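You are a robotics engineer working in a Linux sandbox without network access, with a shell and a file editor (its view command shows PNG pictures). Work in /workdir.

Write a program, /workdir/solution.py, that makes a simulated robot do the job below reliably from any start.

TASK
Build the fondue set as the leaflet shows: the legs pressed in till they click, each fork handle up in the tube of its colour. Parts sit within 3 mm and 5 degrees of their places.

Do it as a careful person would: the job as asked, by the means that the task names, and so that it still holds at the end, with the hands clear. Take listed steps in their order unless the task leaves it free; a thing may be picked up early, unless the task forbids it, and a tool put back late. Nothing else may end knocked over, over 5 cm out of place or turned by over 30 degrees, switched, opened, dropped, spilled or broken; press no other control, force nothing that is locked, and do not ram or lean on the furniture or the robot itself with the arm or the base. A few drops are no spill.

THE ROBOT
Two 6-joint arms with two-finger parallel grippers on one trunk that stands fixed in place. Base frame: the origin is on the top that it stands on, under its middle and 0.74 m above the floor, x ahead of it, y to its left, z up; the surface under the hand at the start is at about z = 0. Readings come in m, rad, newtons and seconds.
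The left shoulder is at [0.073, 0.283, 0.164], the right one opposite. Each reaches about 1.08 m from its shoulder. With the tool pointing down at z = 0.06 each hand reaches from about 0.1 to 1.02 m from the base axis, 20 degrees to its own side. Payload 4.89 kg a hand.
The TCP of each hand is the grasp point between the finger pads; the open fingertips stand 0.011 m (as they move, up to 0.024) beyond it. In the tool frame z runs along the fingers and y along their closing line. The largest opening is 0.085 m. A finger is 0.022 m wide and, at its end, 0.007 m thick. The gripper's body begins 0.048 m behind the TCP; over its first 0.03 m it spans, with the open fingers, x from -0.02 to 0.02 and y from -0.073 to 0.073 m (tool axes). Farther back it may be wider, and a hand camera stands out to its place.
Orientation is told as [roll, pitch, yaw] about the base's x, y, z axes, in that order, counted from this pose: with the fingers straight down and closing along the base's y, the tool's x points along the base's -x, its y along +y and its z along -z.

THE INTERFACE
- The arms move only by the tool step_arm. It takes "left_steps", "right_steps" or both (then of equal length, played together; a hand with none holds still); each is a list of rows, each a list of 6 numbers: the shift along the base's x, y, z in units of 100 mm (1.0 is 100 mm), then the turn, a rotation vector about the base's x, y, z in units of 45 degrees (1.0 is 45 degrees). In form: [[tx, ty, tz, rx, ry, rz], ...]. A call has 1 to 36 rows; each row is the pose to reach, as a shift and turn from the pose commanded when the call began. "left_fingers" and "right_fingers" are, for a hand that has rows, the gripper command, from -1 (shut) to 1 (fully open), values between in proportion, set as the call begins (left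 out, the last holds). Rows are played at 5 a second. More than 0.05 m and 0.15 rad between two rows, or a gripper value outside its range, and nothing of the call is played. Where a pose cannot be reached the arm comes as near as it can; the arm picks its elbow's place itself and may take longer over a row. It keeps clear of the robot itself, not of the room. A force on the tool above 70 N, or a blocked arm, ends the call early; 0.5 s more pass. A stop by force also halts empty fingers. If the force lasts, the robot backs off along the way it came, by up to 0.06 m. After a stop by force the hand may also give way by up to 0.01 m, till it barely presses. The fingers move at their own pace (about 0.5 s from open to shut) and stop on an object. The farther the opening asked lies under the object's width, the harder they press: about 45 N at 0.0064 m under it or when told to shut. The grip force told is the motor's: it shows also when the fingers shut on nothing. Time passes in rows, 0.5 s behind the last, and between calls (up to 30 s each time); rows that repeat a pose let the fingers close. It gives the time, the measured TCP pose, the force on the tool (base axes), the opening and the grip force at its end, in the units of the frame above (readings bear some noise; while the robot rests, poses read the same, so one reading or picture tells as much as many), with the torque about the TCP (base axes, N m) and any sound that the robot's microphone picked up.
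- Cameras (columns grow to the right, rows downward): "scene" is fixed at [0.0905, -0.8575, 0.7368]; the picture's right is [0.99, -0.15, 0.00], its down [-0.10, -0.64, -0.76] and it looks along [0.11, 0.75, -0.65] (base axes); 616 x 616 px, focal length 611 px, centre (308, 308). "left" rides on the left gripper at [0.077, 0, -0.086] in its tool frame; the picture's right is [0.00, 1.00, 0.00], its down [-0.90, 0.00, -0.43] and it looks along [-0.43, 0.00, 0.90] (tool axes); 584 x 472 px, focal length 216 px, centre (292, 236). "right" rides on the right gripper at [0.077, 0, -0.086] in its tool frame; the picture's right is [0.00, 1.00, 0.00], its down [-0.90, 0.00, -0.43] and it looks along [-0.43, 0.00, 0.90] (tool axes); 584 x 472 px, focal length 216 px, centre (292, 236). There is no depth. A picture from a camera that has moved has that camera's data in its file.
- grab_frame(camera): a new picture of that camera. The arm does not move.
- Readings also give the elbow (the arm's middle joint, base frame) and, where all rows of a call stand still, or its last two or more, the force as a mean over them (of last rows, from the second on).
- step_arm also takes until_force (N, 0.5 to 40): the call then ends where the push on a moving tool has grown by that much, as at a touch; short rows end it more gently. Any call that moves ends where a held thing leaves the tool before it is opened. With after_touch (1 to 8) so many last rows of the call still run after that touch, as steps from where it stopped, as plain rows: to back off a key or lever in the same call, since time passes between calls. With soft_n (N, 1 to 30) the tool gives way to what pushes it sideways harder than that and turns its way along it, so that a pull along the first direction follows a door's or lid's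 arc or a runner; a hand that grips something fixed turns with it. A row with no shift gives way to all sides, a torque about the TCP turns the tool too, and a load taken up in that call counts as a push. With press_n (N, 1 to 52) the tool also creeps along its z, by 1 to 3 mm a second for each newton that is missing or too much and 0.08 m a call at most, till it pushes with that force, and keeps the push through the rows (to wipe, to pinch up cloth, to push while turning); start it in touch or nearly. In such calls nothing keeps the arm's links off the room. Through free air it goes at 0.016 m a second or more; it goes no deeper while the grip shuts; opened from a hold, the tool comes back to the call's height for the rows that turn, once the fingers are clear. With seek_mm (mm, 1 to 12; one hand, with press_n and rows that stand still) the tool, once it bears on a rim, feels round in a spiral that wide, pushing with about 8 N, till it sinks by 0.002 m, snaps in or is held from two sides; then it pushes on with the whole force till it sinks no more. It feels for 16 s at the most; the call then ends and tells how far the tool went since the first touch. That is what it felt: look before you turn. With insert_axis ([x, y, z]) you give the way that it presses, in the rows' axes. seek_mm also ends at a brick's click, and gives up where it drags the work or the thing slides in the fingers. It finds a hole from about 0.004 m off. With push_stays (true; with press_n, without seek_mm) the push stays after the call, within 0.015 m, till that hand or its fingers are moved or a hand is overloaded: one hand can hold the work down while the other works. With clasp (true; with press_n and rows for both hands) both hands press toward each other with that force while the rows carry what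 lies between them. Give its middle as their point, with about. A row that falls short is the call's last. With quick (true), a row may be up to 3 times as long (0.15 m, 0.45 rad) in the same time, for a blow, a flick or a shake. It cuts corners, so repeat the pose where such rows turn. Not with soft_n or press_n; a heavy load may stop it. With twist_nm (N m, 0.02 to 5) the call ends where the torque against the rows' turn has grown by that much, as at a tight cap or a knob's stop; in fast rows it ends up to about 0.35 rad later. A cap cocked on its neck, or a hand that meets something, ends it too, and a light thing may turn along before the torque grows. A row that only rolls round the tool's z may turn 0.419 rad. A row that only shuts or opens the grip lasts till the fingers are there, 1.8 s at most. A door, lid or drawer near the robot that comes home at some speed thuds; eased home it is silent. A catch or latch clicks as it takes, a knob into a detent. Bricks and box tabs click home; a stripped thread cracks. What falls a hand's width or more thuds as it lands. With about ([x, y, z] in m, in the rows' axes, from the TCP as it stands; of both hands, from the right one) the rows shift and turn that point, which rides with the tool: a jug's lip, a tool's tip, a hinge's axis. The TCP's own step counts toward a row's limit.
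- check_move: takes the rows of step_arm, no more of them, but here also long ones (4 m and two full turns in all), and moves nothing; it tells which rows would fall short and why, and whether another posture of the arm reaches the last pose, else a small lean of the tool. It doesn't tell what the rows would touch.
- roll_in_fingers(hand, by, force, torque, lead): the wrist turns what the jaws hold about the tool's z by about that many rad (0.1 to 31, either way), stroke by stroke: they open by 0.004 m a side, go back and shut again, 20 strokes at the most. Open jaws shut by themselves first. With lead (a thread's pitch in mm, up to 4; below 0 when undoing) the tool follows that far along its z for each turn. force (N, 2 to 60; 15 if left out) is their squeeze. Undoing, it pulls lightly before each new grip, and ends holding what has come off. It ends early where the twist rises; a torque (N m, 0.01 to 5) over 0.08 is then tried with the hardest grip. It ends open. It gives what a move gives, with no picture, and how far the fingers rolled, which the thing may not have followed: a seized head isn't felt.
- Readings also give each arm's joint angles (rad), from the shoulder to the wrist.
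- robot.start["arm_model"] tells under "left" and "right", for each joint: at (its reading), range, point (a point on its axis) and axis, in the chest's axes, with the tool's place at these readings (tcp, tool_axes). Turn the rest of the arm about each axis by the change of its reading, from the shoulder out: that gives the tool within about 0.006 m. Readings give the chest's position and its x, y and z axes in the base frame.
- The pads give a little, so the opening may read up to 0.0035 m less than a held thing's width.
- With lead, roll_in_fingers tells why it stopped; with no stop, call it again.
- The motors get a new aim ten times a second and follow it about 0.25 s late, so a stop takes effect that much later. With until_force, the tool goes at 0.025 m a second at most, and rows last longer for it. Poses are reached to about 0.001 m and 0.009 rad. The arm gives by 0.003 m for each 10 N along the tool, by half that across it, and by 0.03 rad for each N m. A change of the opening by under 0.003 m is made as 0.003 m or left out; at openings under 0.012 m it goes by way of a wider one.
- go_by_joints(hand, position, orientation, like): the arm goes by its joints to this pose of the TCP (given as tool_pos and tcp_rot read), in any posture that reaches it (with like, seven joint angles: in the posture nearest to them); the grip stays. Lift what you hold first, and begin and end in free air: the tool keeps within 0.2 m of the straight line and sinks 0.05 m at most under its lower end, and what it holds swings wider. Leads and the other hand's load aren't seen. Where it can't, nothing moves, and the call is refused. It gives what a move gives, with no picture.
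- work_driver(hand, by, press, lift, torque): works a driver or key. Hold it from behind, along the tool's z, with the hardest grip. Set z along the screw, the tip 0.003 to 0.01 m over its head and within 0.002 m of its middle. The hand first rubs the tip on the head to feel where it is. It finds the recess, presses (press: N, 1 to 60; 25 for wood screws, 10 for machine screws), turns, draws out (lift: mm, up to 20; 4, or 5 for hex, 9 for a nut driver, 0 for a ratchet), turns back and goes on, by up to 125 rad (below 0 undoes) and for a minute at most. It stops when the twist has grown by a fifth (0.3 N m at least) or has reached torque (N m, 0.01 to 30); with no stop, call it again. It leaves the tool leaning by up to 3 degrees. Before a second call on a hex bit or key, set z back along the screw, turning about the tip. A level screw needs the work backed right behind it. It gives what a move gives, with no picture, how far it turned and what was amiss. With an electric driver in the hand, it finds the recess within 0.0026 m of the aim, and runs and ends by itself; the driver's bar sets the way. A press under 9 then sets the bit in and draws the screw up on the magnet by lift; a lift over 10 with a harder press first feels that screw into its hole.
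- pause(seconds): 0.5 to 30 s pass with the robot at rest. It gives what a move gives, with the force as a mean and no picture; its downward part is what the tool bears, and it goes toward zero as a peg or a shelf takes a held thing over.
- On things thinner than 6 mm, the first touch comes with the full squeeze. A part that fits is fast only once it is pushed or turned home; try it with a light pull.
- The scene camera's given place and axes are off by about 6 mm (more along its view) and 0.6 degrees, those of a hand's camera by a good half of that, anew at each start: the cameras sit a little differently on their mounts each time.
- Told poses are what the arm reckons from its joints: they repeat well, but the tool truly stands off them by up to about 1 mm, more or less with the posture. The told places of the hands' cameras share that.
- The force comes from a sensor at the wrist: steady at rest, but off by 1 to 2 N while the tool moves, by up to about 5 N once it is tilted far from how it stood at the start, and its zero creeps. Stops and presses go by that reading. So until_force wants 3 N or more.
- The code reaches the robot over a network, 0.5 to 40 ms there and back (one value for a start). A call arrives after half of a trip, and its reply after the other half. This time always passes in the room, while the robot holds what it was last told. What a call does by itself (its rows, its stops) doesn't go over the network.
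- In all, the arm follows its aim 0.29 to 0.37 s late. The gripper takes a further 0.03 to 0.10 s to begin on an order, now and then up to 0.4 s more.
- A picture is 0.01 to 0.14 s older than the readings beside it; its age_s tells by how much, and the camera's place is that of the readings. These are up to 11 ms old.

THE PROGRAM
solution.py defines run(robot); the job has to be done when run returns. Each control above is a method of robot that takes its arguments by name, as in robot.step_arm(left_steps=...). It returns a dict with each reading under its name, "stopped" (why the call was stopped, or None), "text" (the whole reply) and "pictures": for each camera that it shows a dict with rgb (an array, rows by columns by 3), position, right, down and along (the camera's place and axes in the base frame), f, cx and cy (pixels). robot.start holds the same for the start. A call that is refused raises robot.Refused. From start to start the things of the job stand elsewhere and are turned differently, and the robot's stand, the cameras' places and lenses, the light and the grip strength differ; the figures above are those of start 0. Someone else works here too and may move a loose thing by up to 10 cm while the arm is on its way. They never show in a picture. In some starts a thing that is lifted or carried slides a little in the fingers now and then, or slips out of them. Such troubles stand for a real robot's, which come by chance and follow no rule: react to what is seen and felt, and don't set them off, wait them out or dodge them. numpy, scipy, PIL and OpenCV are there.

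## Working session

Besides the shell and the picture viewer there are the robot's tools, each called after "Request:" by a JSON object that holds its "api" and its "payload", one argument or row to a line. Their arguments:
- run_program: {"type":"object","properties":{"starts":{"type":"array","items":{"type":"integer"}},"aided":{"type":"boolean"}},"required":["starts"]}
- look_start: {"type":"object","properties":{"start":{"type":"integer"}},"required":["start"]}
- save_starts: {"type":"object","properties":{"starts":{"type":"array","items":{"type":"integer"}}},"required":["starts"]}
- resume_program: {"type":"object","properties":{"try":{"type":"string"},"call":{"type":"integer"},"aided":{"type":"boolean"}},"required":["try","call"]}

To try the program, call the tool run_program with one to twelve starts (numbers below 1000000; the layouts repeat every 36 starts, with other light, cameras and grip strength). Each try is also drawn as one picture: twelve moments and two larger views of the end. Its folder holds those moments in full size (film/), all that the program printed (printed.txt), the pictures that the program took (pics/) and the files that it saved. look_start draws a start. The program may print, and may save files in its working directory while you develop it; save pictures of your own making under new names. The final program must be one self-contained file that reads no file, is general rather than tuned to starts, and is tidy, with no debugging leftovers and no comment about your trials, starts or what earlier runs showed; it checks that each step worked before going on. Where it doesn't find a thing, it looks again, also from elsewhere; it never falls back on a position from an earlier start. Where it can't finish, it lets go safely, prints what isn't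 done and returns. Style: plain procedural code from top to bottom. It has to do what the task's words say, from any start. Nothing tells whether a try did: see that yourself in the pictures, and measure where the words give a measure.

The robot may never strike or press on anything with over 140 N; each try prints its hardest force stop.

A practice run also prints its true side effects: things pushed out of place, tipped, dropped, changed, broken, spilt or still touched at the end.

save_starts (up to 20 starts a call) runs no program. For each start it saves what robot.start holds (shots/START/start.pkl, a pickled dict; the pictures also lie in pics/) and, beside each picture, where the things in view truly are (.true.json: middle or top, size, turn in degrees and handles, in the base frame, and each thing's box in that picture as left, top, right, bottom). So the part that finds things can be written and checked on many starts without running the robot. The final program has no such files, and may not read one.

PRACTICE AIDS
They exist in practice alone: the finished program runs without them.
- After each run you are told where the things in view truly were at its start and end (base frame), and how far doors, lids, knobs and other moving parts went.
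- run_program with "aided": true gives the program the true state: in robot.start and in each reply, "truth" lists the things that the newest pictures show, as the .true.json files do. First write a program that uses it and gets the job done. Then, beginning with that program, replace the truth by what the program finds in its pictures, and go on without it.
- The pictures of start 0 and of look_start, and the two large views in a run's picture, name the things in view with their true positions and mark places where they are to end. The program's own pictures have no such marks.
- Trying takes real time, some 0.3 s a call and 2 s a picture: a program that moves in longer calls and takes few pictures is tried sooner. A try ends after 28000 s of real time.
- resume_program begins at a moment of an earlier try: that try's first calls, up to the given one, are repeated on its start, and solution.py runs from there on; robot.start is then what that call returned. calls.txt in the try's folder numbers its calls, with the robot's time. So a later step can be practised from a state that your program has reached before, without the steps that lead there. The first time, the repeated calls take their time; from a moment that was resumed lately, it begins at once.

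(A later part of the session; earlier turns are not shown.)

View /tmp/m0.png

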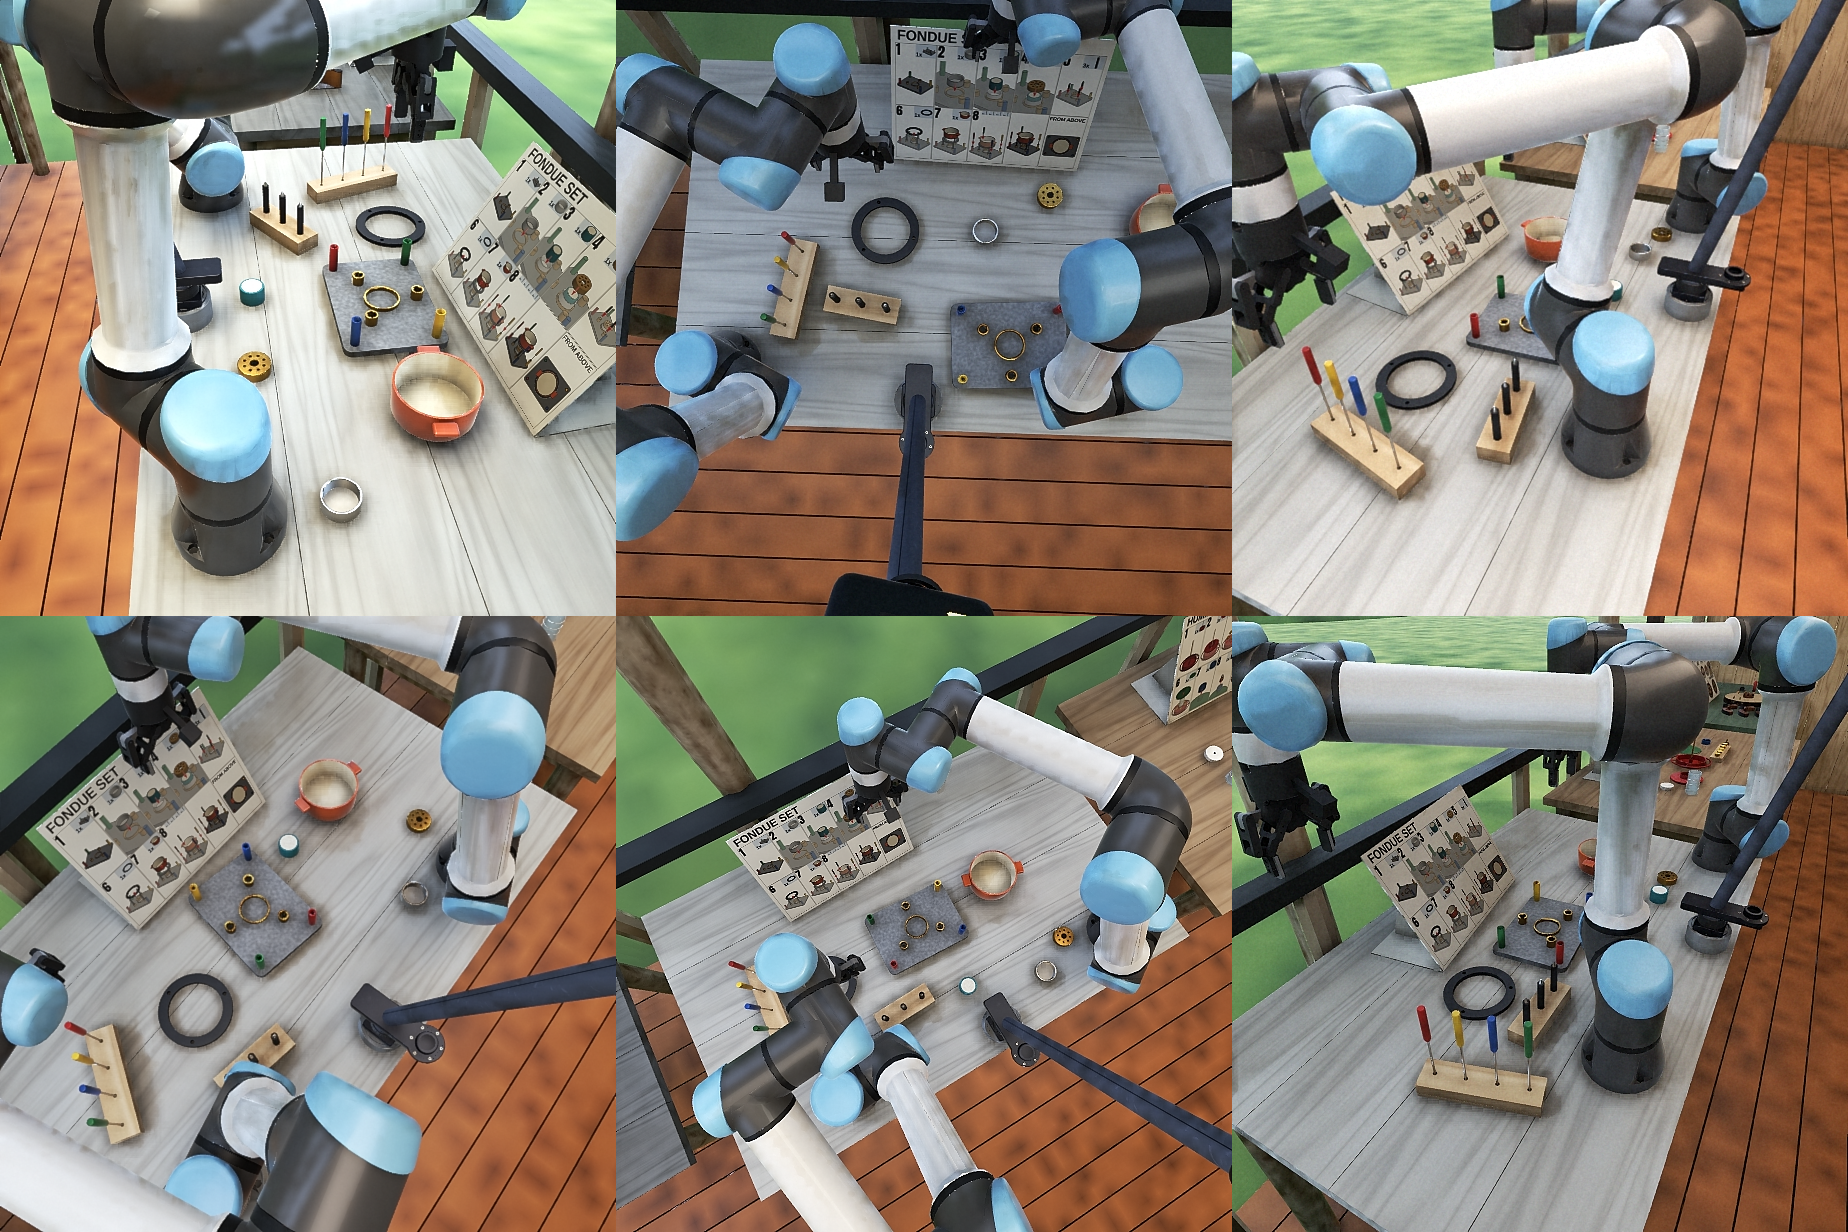

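```bash
cd /workdir; mkdir -p dev; cat > dev/layouts.py <<'E'
import json,pickle,glob,os
import numpy as np, cv2
def truth(s):
    T={}
    for f in glob.glob(f'/workdir/shots/{s}/pics/*.true.json'):
        for t in json.load(open(f))['things']:
            T[(t['name'],tuple(t['centre']))]=t
    return list(T.values())
if __name__=='__main__':
  S=sorted(int(x) for x in os.listdir('/workdir/shots'))
  tiles=[]
  for s in S:
    im=np.full((270,440,3),255,np.uint8)
    P=lambda x,y:(int(220-y*280),int(245-x*280))
    d=pickle.load(open(f'/workdir/shots/{s}/start.pkl','rb'))
    for h in('left','right'):
        b=d['arm_model'][h]['point'][0]
        cv2.circle(im,P(b[0],b[1]),int(.075*280),(200,160,100),-1)
        p=d[h+'_tool_pos']; cv2.drawMarker(im,P(p[0],p[1]),(255,0,255))
    cv2.circle(im,P(0,0),12,(100,100,100),-1)
    for t in truth(s):
        c=t['centre'];z=t['size'];a=np.radians(t['yaw'])
        R=np.array([[np.cos(a),-np.sin(a)],[np.sin(a),np.cos(a)]])
        col={'enamel caquelon':(0,80,255),'flame crown':(0,180,220),'fuel tin':(160,160,0),'burner cup':(150,150,150)}.get(t['name'],(0,0,0))
        if t['name'] in('stand ring','flame crown','fuel tin','burner cup'):
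            cv2.circle(im,P(*c[:2]),int(min(z[0],.125)/2*280),col,2);continue
        q=[P(*(np.array(c[:2])+R@np.array([i*z[0]/2,j*z[1]/2]))) for i,j in((1,1),(1,-1),(-1,-1),(-1,1))]
        cv2.polylines(im,[np.array(q)],True,col,1)
        if 'board' in t['name']: cv2.line(im,P(*c[:2]),P(*(np.array(c[:2])+R@[.1,0])),(0,0,255))
    cv2.putText(im,str(s),(5,20),0,.7,(0,0,0),2); cv2.rectangle(im,(0,0),(439,269),(0,0,0))
    tiles.append(im)
    print(s,d['arm_model']['left']['point'][0],d['arm_model']['right']['point'][0],d['chest position'],d['left_joint angles'],d['right_joint angles'],d['left_tcp_rot'],d['right_tcp_rot'],[t['foot_top_z'][0] for t in truth(s) if 'board' in t['name']])
  while len(tiles)%4: tiles.append(tiles[0]*0)
  cv2.imwrite('/tmp/lay.png',np.vstack([np.hstack(tiles[i:i+4]) for i in range(0,len(tiles),4)]))
E
python3 dev/layouts.py
```

```text
0 [0.06, 0.42, 0.0] [0.06, -0.42, 0.0] [-0.0, 0.0, 0.164] [-0.094, -0.731, 0.0, 1.859, 1.127, 1.574, -0.096] [0.698, 0.113, 0.0, 1.482, 1.593, 1.571, 0.7] [0.003, 0.002, -0.002] [0.0, 0.0, 0.0] [0.0]
1 [0.06, 0.42, 0.0] [0.06, -0.42, 0.0] [0.0, -0.0, 0.1642] [0.457, -0.182, 0.0, 1.621, 1.44, 1.571, 0.457] [0.25, 0.333, 0.0, 1.37, 1.705, 1.571, 0.25] [0.0, 0.0, 0.002] [0.0, -0.002, 0.002] [0.0]
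2 [0.06, 0.42, 0.0] [0.06, -0.42, 0.0] [0.0001, 0.0001, 0.164] [-0.848, -0.251, 0.0, 1.883, 1.632, 1.571, -0.85] [0.698, 0.113, 0.0, 1.504, 1.618, 1.571, 0.698] [0.0, 0.0, -0.002] [0.0, 0.0, 0.0] [0.0]
3 [0.06, 0.42, 0.0] [0.06, -0.42, 0.0] [-0.0, -0.0001, 0.1641] [-0.223, -0.353, 0.0, 1.963, 1.611, 1.571, -0.222] [0.38, 0.227, 0.0, 1.304, 1.531, 1.571, 0.38] [0.001, 0.0, 0.0] [0.0, 0.0, 0.0] [0.0]
4 [0.06, 0.42, 0.0] [0.06, -0.42, 0.0] [-0.0001, -0.0002, 0.1642] [-0.075, -0.761, 0.0, 1.991, 1.236, 1.571, -0.077] [0.539, 0.414, 0.0, 1.155, 1.569, 1.573, 0.541] [0.002, -0.005, -0.004] [-0.002, 0.0, 0.0] [0.0]
5 [0.06, 0.42, 0.0] [0.06, -0.42, 0.0] [-0.0001, 0.0, 0.1641] [-0.586, 0.017, 0.0, 1.489, 1.506, 1.571, -0.588] [0.681, 0.091, 0.0, 1.473, 1.562, 1.571, 0.681] [0.0, 0.0, 0.0] [-0.002, 0.001, 0.0] [0.0]
6 [0.06, 0.42, 0.0] [0.06, -0.42, 0.0] [-0.0001, 0.0002, 0.1641] [-0.456, -0.077, 0.0, 1.58, 1.504, 1.574, -0.457] [0.717, 0.138, 0.0, 1.361, 1.499, 1.571, 0.717] [0.004, 0.0, 0.0] [0.0, 0.0, 0.0] [0.0]
7 [0.06, 0.42, 0.0] [0.06, -0.42, 0.0] [0.0001, 0.0, 0.164] [-0.297, -0.012, 0.0, 1.494, 1.482, 1.571, -0.295] [0.44, 0.295, 0.0, 1.304, 1.6, 1.571, 0.44] [0.0, 0.0, 0.0] [0.0, 0.0, 0.0] [0.0]
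8 [0.06, 0.42, 0.0] [0.06, -0.42, 0.0] [-0.0003, -0.0, 0.1639] [0.251, 0.709, 0.0, 0.792, 1.501, 1.571, 0.25] [0.007, 0.255, 0.0, 1.473, 1.728, 1.571, 0.005] [0.0, -0.002, -0.002] [0.0, 0.0, 0.002] [0.0]
9 [0.06, 0.42, 0.0] [0.06, -0.42, 0.0] [-0.0002, -0.0002, 0.1638] [-0.154, 0.141, 0.0, 1.463, 1.604, 1.571, -0.152] [-0.026, 0.18, 0.0, 1.386, 1.567, 1.573, -0.031] [0.0, 0.0, 0.002] [-0.002, -0.002, 0.005] [0.0]
10 [0.06, 0.42, 0.0] [0.06, -0.42, 0.0] [0.0001, -0.0001, 0.164] [0.007, 0.244, 0.0, 1.395, 1.641, 1.573, 0.007] [0.681, 0.339, 0.0, 1.271, 1.609, 1.571, 0.682] [0.001, -0.002, 0.0] [0.0, 0.0, -0.002] [0.0]
11 [0.06, 0.42, 0.0] [0.06, -0.42, 0.0] [-0.0002, -0.0, 0.1642] [-0.387, -0.093, 0.0, 1.653, 1.564, 1.571, -0.386] [0.522, 0.157, 0.0, 1.285, 1.438, 1.571, 0.52] [0.002, -0.002, 0.002] [-0.002, 0.003, 0.002] [0.0]
12 [0.06, 0.42, 0.0] [0.06, -0.42, 0.0] [0.0, -0.0001, 0.1641] [-0.688, -0.342, 0.0, 1.791, 1.449, 1.571, -0.686] [0.689, 0.351, 0.0, 1.152, 1.504, 1.571, 0.689] [0.0, 0.0, 0.0] [0.0, -0.002, 0.0] [0.0]
13 [0.06, 0.42, 0.0] [0.06, -0.42, 0.0] [0.0002, -0.0, 0.164] [-0.23, -0.216, 0.0, 1.681, 1.466, 1.571, -0.23] [0.499, 0.133, 0.0, 1.285, 1.417, 1.571, 0.499] [0.002, -0.002, 0.0] [0.0, 0.0, 0.0] [0.0]
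14 [0.06, 0.42, 0.0] [0.06, -0.42, 0.0] [-0.0001, -0.0001, 0.1639] [-0.597, -0.611, 0.0, 2.051, 1.443, 1.571, -0.595] [0.744, 0.18, 0.0, 1.248, 1.426, 1.569, 0.744] [0.002, -0.002, 0.002] [0.002, 0.002, 0.002] [0.0]
15 [0.06, 0.42, 0.0] [0.06, -0.42, 0.0] [0.0001, 0.0003, 0.1639] [0.148, -0.01, 0.0, 1.422, 1.412, 1.571, 0.148] [0.007, 0.255, 0.0, 1.475, 1.73, 1.571, 0.007] [0.0, 0.0, 0.0] [0.0, 0.0, 0.0] [0.0]
16 [0.06, 0.42, 0.0] [0.06, -0.42, 0.0] [-0.0, 0.0001, 0.164] [-0.091, -0.234, 0.0, 1.648, 1.414, 1.571, -0.091] [0.007, 0.255, 0.0, 1.473, 1.728, 1.571, 0.007] [0.0, 0.0, 0.0] [0.0, 0.0, 0.0] [0.0]
17 [0.06, 0.42, 0.0] [0.06, -0.42, 0.0] [-0.0001, 0.0001, 0.1639] [-0.354, 0.127, 0.0, 1.527, 1.653, 1.571, -0.354] [0.461, 0.321, 0.0, 1.169, 1.492, 1.571, 0.461] [0.0, 0.0, 0.0] [0.0, -0.002, 0.0] [0.0]
18 [0.06, 0.42, 0.0] [0.06, -0.42, 0.0] [0.0, -0.0001, 0.164] [-0.127, 0.033, 0.0, 1.648, 1.681, 1.571, -0.129] [0.29, 0.126, 0.0, 1.417, 1.541, 1.571, 0.29] [0.0, 0.0, 0.0] [0.0, 0.002, 0.0] [0.0]
19 [0.06, 0.42, 0.0] [0.06, -0.42, 0.0] [-0.0002, -0.0002, 0.1639] [-0.333, -0.422, 0.0, 1.808, 1.386, 1.571, -0.333] [0.592, 0.241, 0.0, 1.187, 1.428, 1.571, 0.592] [0.0, 0.0, 0.0] [0.0, 0.0, 0.0] [0.0]
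```

View /tmp/lay.png

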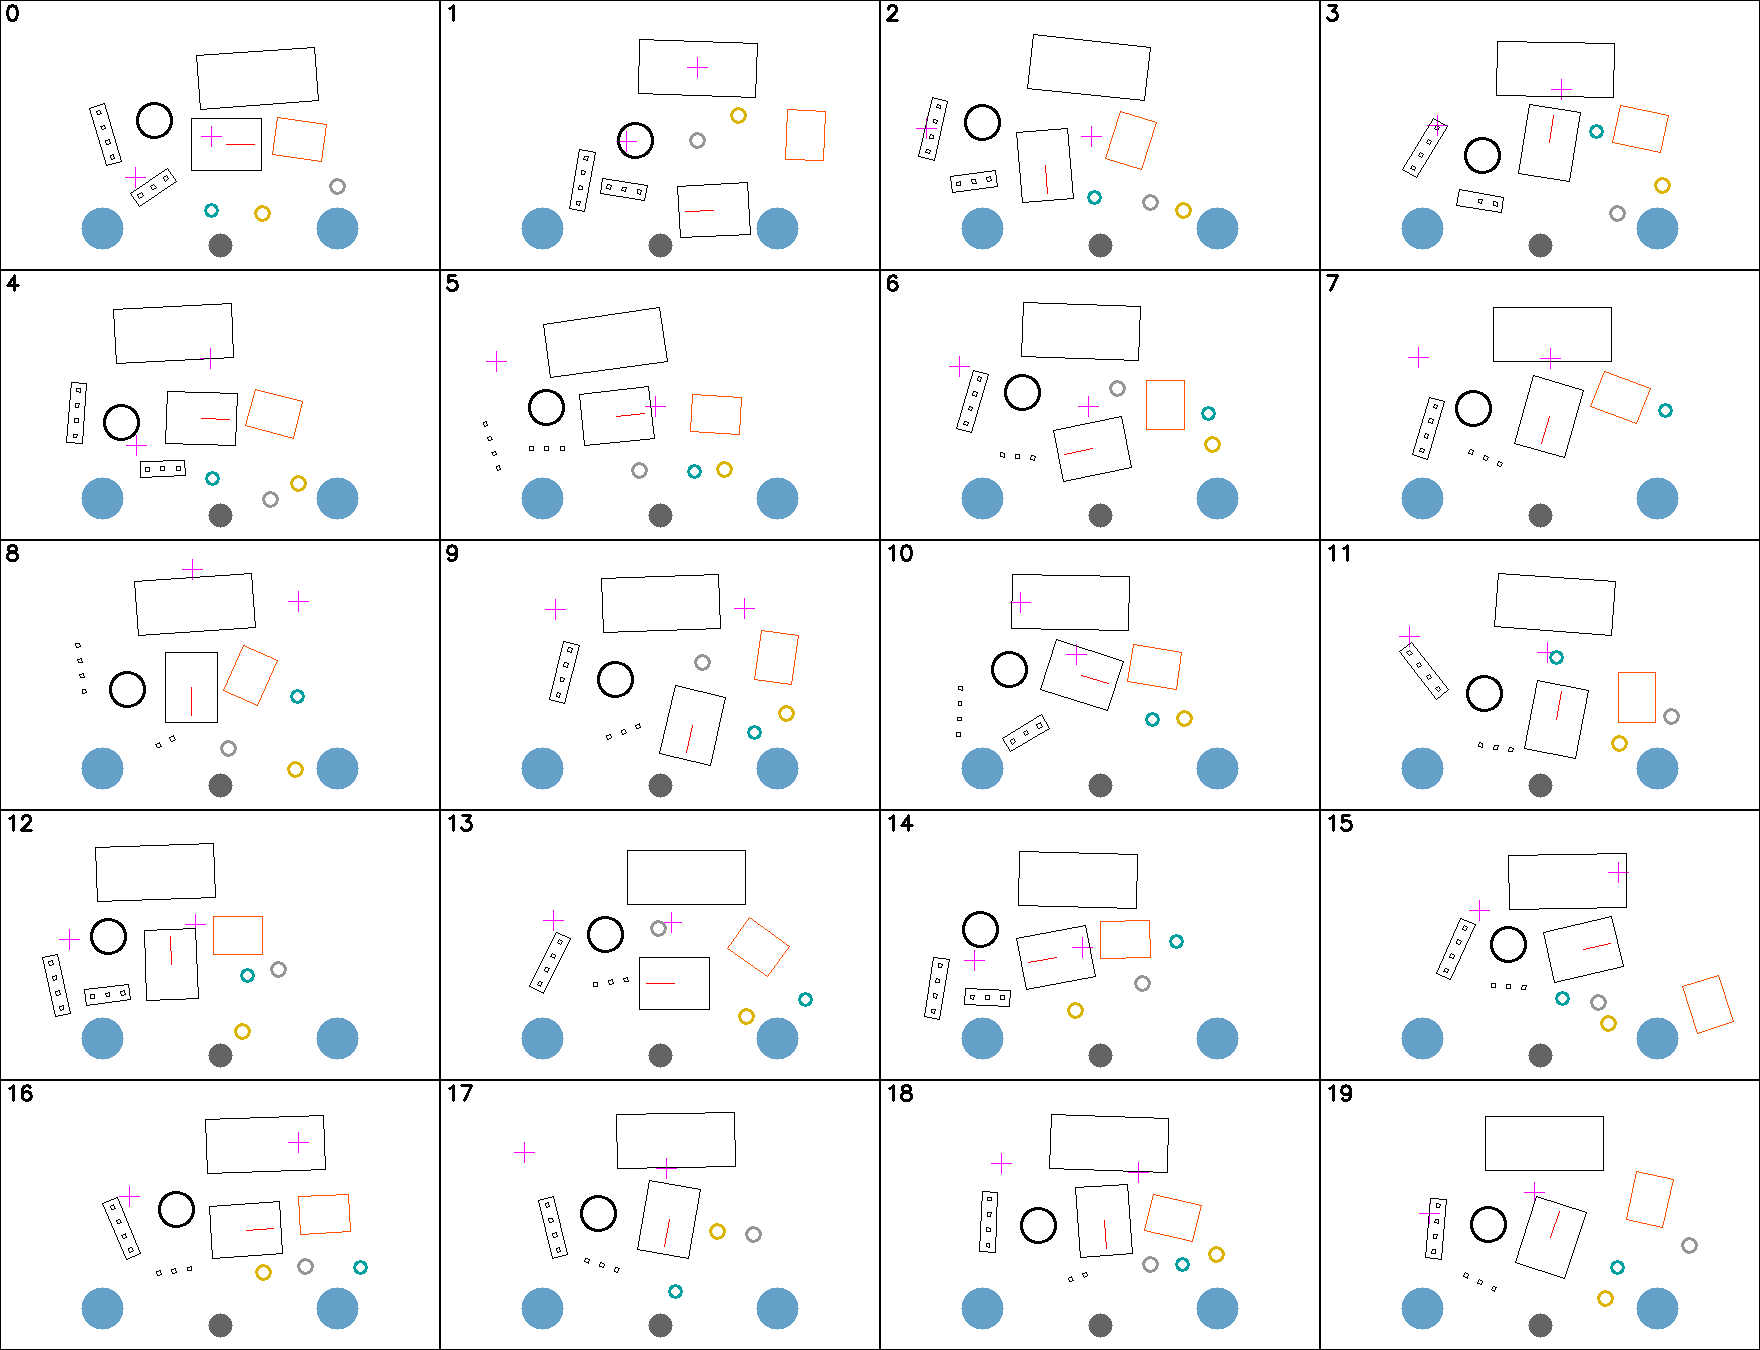

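```bash
cd /workdir; cat > dev/base.py <<'E'
import numpy as np, pickle, json
from scipy.spatial.transform import Rotation as Rot
R0=np.diag([-1.,1.,-1.])
S={}
def pose(h):
    r=S['last']; return np.array(r[h+'_tool_pos']), Rot.from_euler('xyz',r[h+'_tcp_rot'])
def upd(r):
    S['last']={**S.get('last',{}),**r}; return r
def go(h,p,e=(0,0,0),step=0.04,fingers=None,hold=0,verbose=False,**kw):
    robot=S['robot']
    p0,r0=pose(h); r1=e if isinstance(e,Rot) else Rot.from_euler('xyz',e,degrees=True)
    d=np.array(p)-p0; w=(r1*r0.inv()).as_rotvec()
    n=int(max(1,np.ceil(np.linalg.norm(d)/step),np.ceil(np.linalg.norm(w)/0.14)))
    rows=[list(d*k/n*10)+list(w*k/n/(np.pi/4)) for k in range(1,n+1)]
    rows+=[rows[-1]]*hold
    a={h+'_steps':[[float(x) for x in r] for r in rows]}
    if fingers is not None: a[h+'_fingers']=fingers
    r=upd(robot.step_arm(**a,**kw))
    print('go',h,np.round(p,4),'->',r[h+'_tool_pos'],r[h+'_tcp_rot'],'F',r[h+'_contact_force'],'gap',r[h+'_finger_gap'],r[h+'_finger_force'],r['stopped'],list(r.get('pictures',{})), 't',r['time'])
    if verbose: print(r['text']); print(list(r))
    return r
def snap(h,name):
    r=S['robot'].grab_frame(camera=h)
    pic=r['pictures'][h]
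    pickle.dump(dict(pic=pic,truth=r.get('truth'),hand=h,read={k:v for k,v in S['last'].items() if k not in('pictures','truth')}),open(name+'.pkl','wb'))
    return r
def truth(name):
    return [t for t in S['truth'] if t['name']==name]
def init(robot):
    S.clear(); S['robot']=robot; upd(robot.start); S['truth']=robot.start.get('truth')
E
cat > dev/e1.py <<'E'
def run(robot):
    init(robot)
    print(robot.start['truth'])
    go('left',[0.3,0.42,0.4],verbose=True)
    n=np.array([-0.88,-0.06,0.47]); side=np.array([-0.07,1,0]); up=np.array([0.47,0.03,0.88])
    c=np.array([0.575,-0.135,0.135])
    R=Rot.from_euler('xyz',[0,-30,4],degrees=True)
    off=R.as_matrix()@R0@np.array([0.077,0,-0.086])
    k=0
    for u,ss in((0.075,(0.14,0.05,-0.05,-0.14)),(-0.01,(-0.14,-0.05,0.05,0.14))):
        for s in ss:
            go('right',c+n*0.16+side*s+up*u-off,R,hold=1)
            r=snap('right',f'leaf{k}'); k+=1
            if k==1: print(r['text'],list(r))
    go('right',[0.36,-0.024,0.2])
    snap('right','board0')
    go('right',[0.40,-0.024,0.11],hold=1)
    snap('right','board1')
    go('right',[0.385,-0.024,0.06],hold=1)
    snap('right','board2')
    go('right',[0.385,-0.024,0.2],hold=1)
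    go('right',[0.40,-0.283,0.13],hold=1)
    snap('right','pot')
    for nm,p in(('cup',[0.208,-0.418]),('crown',[0.114,-0.153]),('tin',[0.125,0.031])):
        for yaw in (0,90,-90,179):
            p0,r0=pose('right'); d=(np.array(p+[0.02])-p0)*10
            r=robot.check_move(right_steps=[[0,0,0,0,0,yaw/45],[d[0],d[1],0,0,0,yaw/45],[*d,0,0,yaw/45]])
            print(nm,yaw,r['text'],list(r))
    go('left',[0.45,0.233,0.3]); go('left',[0.46,0.233,0.08],hold=1); snap('left','ring')
    go('left',[0.45,0.233,0.2]); go('left',[0.26,0.192,0.2]);go('left',[0.24,0.192,0.14],hold=1); snap('left','legs')
    go('left',[0.24,0.192,0.26]); go('left',[0.39,0.39,0.23],(0,0,107),hold=1); snap('left','forks')
E
cat dev/base.py dev/e1.py > solution.py
```

```text
(no output)
```

Request:
{"api": "run_program", "payload": {
  "starts": [0],
  "aided": true
}}

```text
start 0: the program ran to its end; ended at 36 s after 48 calls; force stops 0; side effects: none; picture: runs/002_start0/film.png
truly, at the start (base frame, m): basalt board middle [0.359, -0.024, 0.036], turned -90.0 degrees; burner cup middle [0.208, -0.418, 0.012], turned 70.0 degrees; fuel tin middle [0.125, 0.031, 0.016], turned -59.0 degrees; flame crown middle [0.114, -0.153, 0.009], turned -116.0 degrees; stand ring middle [0.443, 0.233, 0.005], turned -90.0 degrees; enamel caquelon middle [0.377, -0.283, 0.035], turned -98.0 degrees; green dipping fork middle [0.315, 0.384, 0.101], turned -73.0 degrees; blue dipping fork middle [0.368, 0.4, 0.101], turned -73.0 degrees; yellow dipping fork middle [0.42, 0.417, 0.101], turned -73.0 degrees; red dipping fork middle [0.473, 0.433, 0.101], turned -73.0 degrees; stand leg middle [0.177, 0.284, 0.057], turned 124.0 degrees; stand leg middle [0.207, 0.238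, 0.057], turned 124.0 degrees; stand leg middle [0.238, 0.192, 0.057], turned 124.0 degrees; leaflet middle [0.596, -0.134, 0.133], turned -86.0 degrees; leg rack middle [0.207, 0.238, 0.016], turned -56.0 degrees; fork rack middle [0.394, 0.409, 0.016], turned 17.0 degrees
truly, at the end (base frame, m): basalt board middle [0.359, -0.024, 0.036], turned -90.0 degrees; burner cup middle [0.208, -0.418, 0.012], turned 70.0 degrees; fuel tin middle [0.125, 0.031, 0.016], turned -59.0 degrees; flame crown middle [0.114, -0.153, 0.009], turned -116.0 degrees; stand ring middle [0.443, 0.233, 0.005], turned -90.0 degrees; enamel caquelon middle [0.377, -0.283, 0.035], turned -98.0 degrees; green dipping fork middle [0.315, 0.384, 0.101], turned -73.0 degrees; blue dipping fork middle [0.368, 0.4, 0.101], turned -73.0 degrees; yellow dipping fork middle [0.42, 0.417, 0.101], turned -73.0 degrees; red dipping fork middle [0.473, 0.433, 0.101], turned -73.0 degrees; stand leg middle [0.182, 0.284, 0.057], turned 133.0 degrees; stand leg middle [0.212, 0.238, 0.057], turned 122.0 degrees; stand leg middle [0.241, 0.191, 0.057], turned 121.0 degrees; fork rack middle [0.394, 0.409, 0.016], turned 17.0 degrees; leaflet middle [0.596, -0.134, 0.133], turned -86.0 degrees; leg rack middle [0.212, 0.237, 0.016], turned -58.0 degrees
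'truth', 'pictures']
cup 90 right hand would fall short: row 2, 3 (row 2: the arm would meet the robot's body; short by 0.065 m and 0.0 rad; no clear posture reaches the last pose from here) ['stopped', 'text', 'right hand would fall short', 'truth', 'pictures']
cup -90 right hand would fall short: row 2, 3 (row 2: the arm would meet the robot's body; short by 0.065 m and 0.0 rad; no clear posture reaches the last pose from here) ['stopped', 'text', 'right hand would fall short', 'truth', 'pictures']
cup 179 right hand would fall short: row 2, 3 (row 2: joint 6 at its end (1 is at the shoulder); short by 0.232 m and 0.052 rad; no clear posture reaches the last pose from here; it does with the tool turned by [-0.175, 0.192, 0.0] rad about the base axes) ['stopped', 'text', 'right hand would fall short', 'truth', 'pictures']
crown 0 every row is in reach ['stopped', 'text', 'every row is in reach', 'truth', 'pictures']
crown 90 every row is in reach ['stopped', 'text', 'every row is in reach', 'truth', 'pictures']
crown -90 every row is in reach ['stopped', 'text', 'every row is in reach', 'truth', 'pictures']
crown 179 every row is in reach ['stopped', 'text', 'every row is in reach', 'truth', 'pictures']
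tin 0 every row is in reach ['stopped', 'text', 'every row is in reach', 'truth', 'pictures']
tin 90 every row is in reach ['stopped', 'text', 'every row is in reach', 'truth', 'pictures']
tin -90 every row is in reach ['stopped', 'text', 'every row is in reach', 'truth', 'pictures']
tin 179 every row is in reach ['stopped', 'text', 'every row is in reach', 'truth', 'pictures']
go left [0.45  0.233 0.3  ] -> [0.4499, 0.2331, 0.2999] [0.002, 0.003, -0.002] F [-0.3, -0.1, -0.1] gap 0.0851 0.0 None [] t 25.1
go left [0.46  0.233 0.08 ] -> [0.4602, 0.2328, 0.0806] [-0.002, -0.003, 0.007] F [-0.4, 0.3, 1.8] gap 0.0851 0.1 None [] t 27.1
go left [0.45  0.233 0.2  ] -> [0.4496, 0.2332, 0.1997] [-0.002, -0.003, -0.002] F [-0.1, -0.4, 0.5] gap 0.0851 0.0 None [] t 28.4
go left [0.26  0.192 0.2  ] -> [0.2598, 0.1923, 0.1997] [0.0, -0.005, -0.002] F [0.3, -0.9, 1.4] gap 0.0851 0.0 None [] t 30.1
go left [0.24  0.192 0.14 ] -> [0.2407, 0.1919, 0.1405] [0.0, 0.005, -0.002] F [0.0, 0.1, 1.3] gap 0.0851 0.1 None [] t 31.4
go left [0.24  0.192 0.26 ] -> [0.2403, 0.1918, 0.2596] [-0.002, 0.004, -0.002] F [0.3, -0.8, 0.1] gap 0.0851 0.1 None [] t 32.7
go left [0.39 0.39 0.23] -> [0.39, 0.3905, 0.2301] [0.004, -0.002, 1.869] F [-0.2, -0.7, 1.0] gap 0.0851 0.1 None [] t 36.4
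```

```bash
cd /workdir; ls runs runs/002_start0 runs/002_start0/*/ | head -90; cut -c1-420 runs/002_start0/printed.txt | head -80; head -20 runs/002_start0/calls.txt | cut -c1-300
```

```text
runs:
002_start0

runs/002_start0:
board0.pkl
board1.pkl
board2.pkl
calls.txt
film
film.png
forks.pkl
leaf0.pkl
leaf1.pkl
leaf2.pkl
leaf3.pkl
leaf4.pkl
leaf5.pkl
leaf6.pkl
leaf7.pkl
legs.pkl
pics
pot.pkl
printed.txt
ring.pkl
solution.py

runs/002_start0/film/:
00_0s.png
01_5s.png
02_5s.png
03_11s.png
04_17s.png
05_17s.png
06_23s.png
07_23s.png
08_28s.png
09_36s.png
10_36s.png
11_36s.png

runs/002_start0/pics/:
000_left.json
000_left.png
000_right.json
000_right.png
000_scene.json
000_scene.png
003_right.json
003_right.png
006_right.json
006_right.png
008_right.json
008_right.png
010_right.json
010_right.png
012_right.json
012_right.png
015_right.json
015_right.png
017_right.json
017_right.png
019_right.json
019_right.png
021_right.json
021_right.png
024_right.json
024_right.png
026_right.json
026_right.png
030_right.json
030_right.png
045_left.json
045_left.png
050_left.json
050_left.png
054_left.json
054_left.png
[{'name': 'basalt board', 'centre': [0.359, -0.024, 0.036], 'size': [0.25, 0.185, 0.071], 'yaw': -90.0, 'tilt': 0, 'foot_top_z': [0.0, 0.071]}, {'name': 'burner cup', 'centre': [0.208, -0.418, 0.012], 'size': [0.056, 0.056, 0.024], 'yaw': 70.0, 'tilt': 0, 'foot_top_z': [0.0, 0.024]}, {'name': 'fuel tin', 'centre': [0.125, 0.031, 0.016], 'size': [0.047, 0.047, 0.032], 'yaw': -59.0, 'tilt': 0, 'foot_top_z': [0.0, 0.032
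go left [0.3  0.42 0.4 ] -> [0.2998, 0.4206, 0.3995] [0.0, 0.003, -0.003] F [0.0, -0.5, 0.1] gap 0.0851 0.0 None [] t 1.5
time: 1.5
left_tool_pos: [0.2998, 0.4206, 0.3995]
left_tcp_rot: [0.0, 0.003, -0.003]
left_contact_force: [0.0, -0.5, 0.1]
left_moment: [0.05, -0.01, -0.01]
left_finger_gap: 0.0851
left_finger_force: 0.0
left_joint angles: [-0.593, -0.672, 0.0, 1.862, 1.189, 1.573, -0.597]
left_elbow: [-0.1548, 0.2659, 0.497]
right_tool_pos: [0.3873, 0.0298, 0.335]
right_tcp_rot: [0.0, 0.0, 0.0]
right_contact_force: [0.1, 0.1, -0.1]
right_moment: [0.0, 0.01, 0.0]
right_finger_gap: 0.0851
right_finger_force: 0.0
right_joint angles: [0.698, 0.113, 0.0, 1.482, 1.595, 1.571, 0.7]
right_elbow: [0.0921, -0.3841, 0.5861]
left joints allow a turn about the tool's z of: [2.443, -3.665]
the left upper arm leant on something, up to 11 N
chest position: [-0.0, 0.0, 0.164]
chest axes: [[1.0, 0.0, 0.0], [0.0, 1.0, 0.0], [0.0, 0.0, 1.0]]
['stopped', 'text', 'time', 'left_tool_pos', 'left_tcp_rot', 'left_contact_force', 'left_moment', 'left_finger_gap', 'left_finger_force', 'left_joint angles', 'left_elbow', 'right_tool_pos', 'right_tcp_rot', 'right_contact_force', 'right_moment', 'right_finger_gap', 'right_finger_force', 'right_joint angles', 'right_elbow', "left joints allow a turn about the tool's z of", 'the left upper arm leant on something, up t
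go right [0.5691 0.0053 0.2402] -> [0.569, 0.0048, 0.2399] [0.0, -0.524, 0.068] F [2.8, -0.5, -0.9] gap 0.0851 0.1 None [] t 3.6
taken ['stopped', 'text', 'taken', 'truth', 'pictures']
go right [ 0.5754 -0.0847  0.2402] -> [0.5756, -0.0844, 0.2405] [0.002, -0.524, 0.068] F [2.9, 0.5, -1.1] gap 0.0851 0.0 None [] t 5.1
go right [ 0.5824 -0.1847  0.2402] -> [0.5825, -0.1845, 0.2407] [0.002, -0.524, 0.068] F [3.1, 0.7, -1.3] gap 0.0851 0.1 None [] t 6.6
go right [ 0.5887 -0.2747  0.2402] -> [0.5884, -0.2746, 0.2392] [-0.005, -0.524, 0.073] F [3.1, 0.3, -1.5] gap 0.0851 0.0 None [] t 8.1
go right [ 0.5487 -0.2772  0.1654] -> [0.5484, -0.2771, 0.1662] [0.004, -0.525, 0.068] F [3.2, 0.1, -1.3] gap 0.0851 0.0 None [] t 9.6
go right [ 0.5424 -0.1872  0.1654] -> [0.5432, -0.1871, 0.1648] [0.0, -0.522, 0.068] F [2.9, -0.4, -1.4] gap 0.0851 0.0 None [] t 11.2
go right [ 0.5354 -0.0872  0.1654] -> [0.5347, -0.0875, 0.1656] [-0.002, -0.522, 0.077] F [2.8, -0.7, -1.0] gap 0.0851 0.0 None [] t 12.7
go right [0.5291 0.0028 0.1654] -> [0.5298, 0.0027, 0.1657] [-0.004, -0.522, 0.068] F [3.6, -0.6, -1.2] gap 0.0851 0.0 None [] t 14.2
go right [ 0.36  -0.024  0.2  ] -> [0.3595, -0.024, 0.2003] [0.005, -0.007, -0.002] F [0.2, 0.5, -0.2] gap 0.0851 0.0 None [] t 15.9
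go right [ 0.4   -0.024  0.11 ] -> [0.4003, -0.0237, 0.1095] [0.0, 0.005, -0.002] F [0.1, 0.2, 0.4] gap 0.0851 0.0 None [] t 17.4
go right [ 0.385 -0.024  0.06 ] -> [0.3844, -0.0239, 0.0603] [-0.004, -0.002, 0.007] F [0.2, -0.2, 0.0] gap 0.0851 0.0 None [] t 18.7
go right [ 0.385 -0.024  0.2  ] -> [0.3853, -0.0245, 0.1996] [0.002, 0.003, -0.002] F [0.0, 0.0, -0.6] gap 0.0851 0.1 None [] t 20.4
go right [ 0.4   -0.283  0.13 ] -> [0.3997, -0.2824, 0.13] [0.002, -0.002, -0.002] F [0.2, 0.2, 0.0] gap 0.0851 0.1 None [] t 22.7
cup 0 right hand would fall short: row 2, 3 (row 2: the arm would meet the robot's body; short by 0.046 m and 0.0 rad; no clear posture reaches the last pose from here; it does with the tool turned by [0.0, 0.524, 0.0] rad about the base axes) ['stopped', 'text', 'right hand would fall short', 'truth', 'pictures']
cup 90 right hand would fall short: row 2, 3 (row 2: the arm would meet the robot's body; short by 0.065 m and 0.0 rad; no clear posture reaches the last pose from here) ['stopped', 'text', 'right hand would fall short', 'truth', 'pictures']
cup -90 right hand would fall short: row 2, 3 (row 2: the arm would meet the robot's body; short by 0.065 m and 0.0 rad; no clear posture reaches the last pose from here) ['stopped', 'text', 'right hand would fall short', 'truth', 'pictures']
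cup 179 right hand would fall short: row 2, 3 (row 2: joint 6 at its end (1 is at the shoulder); short by 0.232 m and 0.052 rad; no clear posture reaches the last pose from here; it does with the tool turned by [-0.175, 0.192, 0.0] rad about the base axes) ['stopped', 'text', 'right hand would fall short', 'truth', 'pictures']
crown 0 every row is in reach ['stopped', 'text', 'every row is in reach', 'truth', 'pictures']
crown 90 every row is in reach ['stopped', 'text', 'every row is in reach', 'truth', 'pictures']
crown -90 every row is in reach ['stopped', 'text', 'every row is in reach', 'truth', 'pictures']
crown 179 every row is in reach ['stopped', 'text', 'every row is in reach', 'truth', 'pictures']
tin 0 every row is in reach ['stopped', 'text', 'every row is in reach', 'truth', 'pictures']
tin 90 every row is in reach ['stopped', 'text', 'every row is in reach', 'truth', 'pictures']
tin -90 every row is in reach ['stopped', 'text', 'every row is in reach', 'truth', 'pictures']
tin 179 every row is in reach ['stopped', 'text', 'every row is in reach', 'truth', 'pictures']
go left [0.45  0.233 0.3  ] -> [0.4499, 0.2331, 0.2999] [0.002, 0.003, -0.002] F [-0.3, -0.1, -0.1] gap 0.0851 0.0 None [] t 25.1
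go left [0.46  0.233 0.08 ] -> [0.4602, 0.2328, 0.0806] [-0.002, -0.003, 0.007] F [-0.4, 0.3, 1.8] gap 0.0851 0.1 None [] t 27.1
go left [0.45  0.233 0.2  ] -> [0.4496, 0.2332, 0.1997] [-0.002, -0.003, -0.002] F [-0.1, -0.4, 0.5] gap 0.0851 0.0 None [] t 28.4
go left [0.26  0.192 0.2  ] -> [0.2598, 0.1923, 0.1997] [0.0, -0.005, -0.002] F [0.3, -0.9, 1.4] gap 0.0851 0.0 None [] t 30.1
go left [0.24  0.192 0.14 ] -> [0.2407, 0.1919, 0.1405] [0.0, 0.005, -0.002] F [0.0, 0.1, 1.3] gap 0.0851 0.1 None [] t 31.4
go left [0.24  0.192 0.26 ] -> [0.2403, 0.1918, 0.2596] [-0.002, 0.004, -0.002] F [0.3, -0.8, 0.1] gap 0.0851 0.1 None [] t 32.7
go left [0.39 0.39 0.23] -> [0.39, 0.3905, 0.2301] [0.004, -0.002, 1.869] F [-0.2, -0.7, 1.0] gap 0.0851 0.1 None [] t 36.4
1 1.5 s step_arm
2 3.6 s step_arm
3 3.6 s grab_frame
4 5.1 s step_arm
5 5.1 s grab_frame
6 6.6 s step_arm
7 6.6 s grab_frame
8 8.1 s step_arm
9 8.2 s grab_frame
10 9.6 s step_arm
11 9.7 s grab_frame
12 11.2 s step_arm
13 11.2 s grab_frame
14 12.7 s step_arm
15 12.7 s grab_frame
16 14.2 s step_arm
17 14.2 s grab_frame
18 15.9 s step_arm
19 15.9 s grab_frame
20 17.4 s step_arm
```

View /workdir/runs/002_start0/film.png

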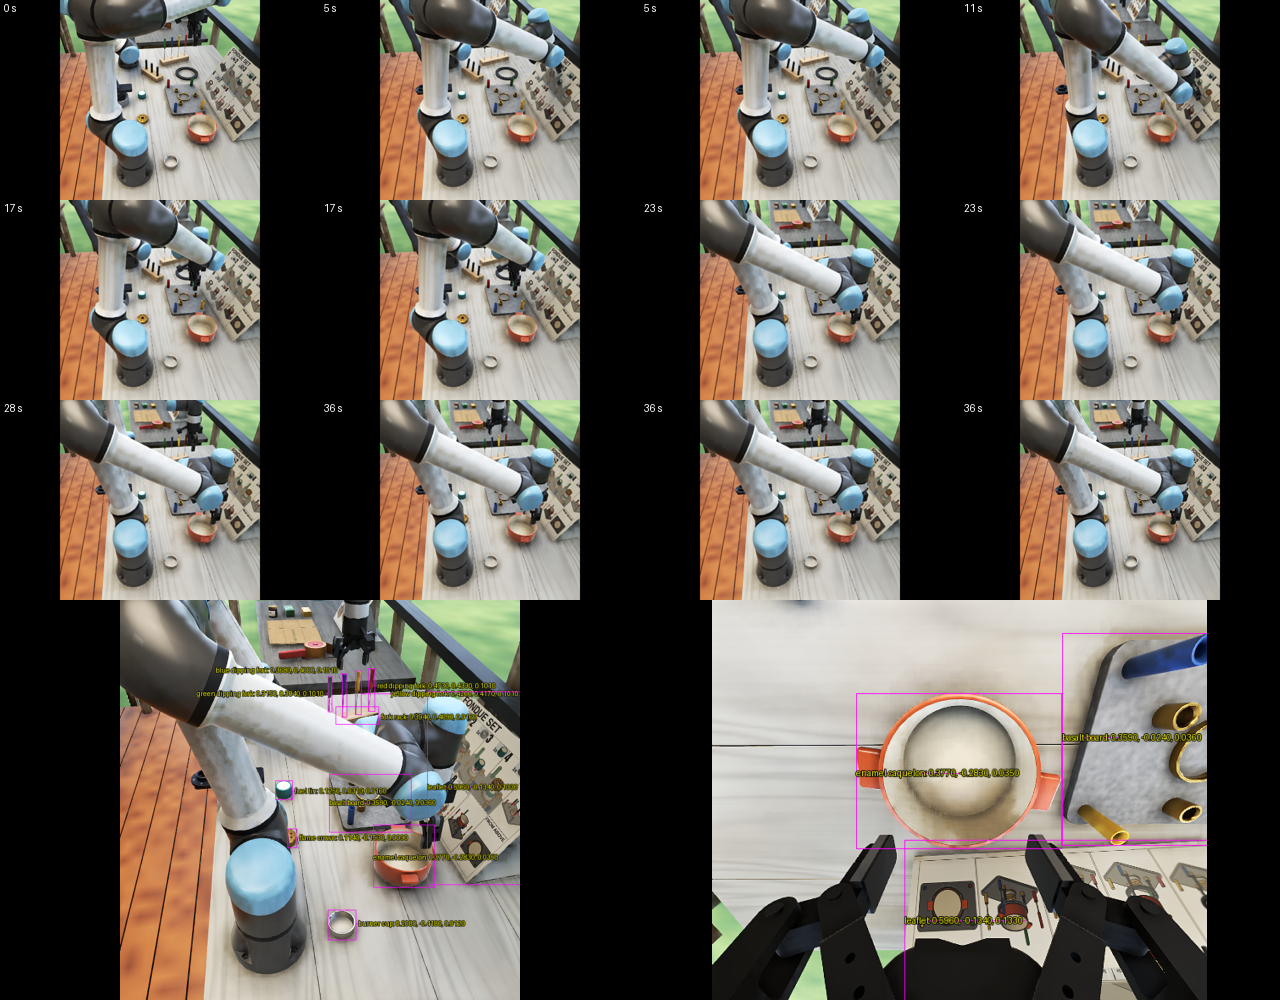

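```bash
cd /workdir
cat > /tmp/a.py <<'E'
import pickle,cv2,numpy as np
L=[pickle.load(open(f'runs/002_start0/leaf{k}.pkl','rb'))['pic']['rgb'][:,:,::-1] for k in range(8)]
c=lambda i:cv2.resize(L[i][100:340,130:454],None,fx=2.8,fy=2.8,interpolation=cv2.INTER_CUBIC)
cv2.imwrite('/tmp/l1.jpg',np.vstack([np.hstack([c(0),c(1)]),np.hstack([c(2),c(3)])]))
cv2.imwrite('/tmp/l2.jpg',np.vstack([np.hstack([c(7),c(6)]),np.hstack([c(5),c(4)])]))
E
python3 /tmp/a.py
```

```text
(no output)
```

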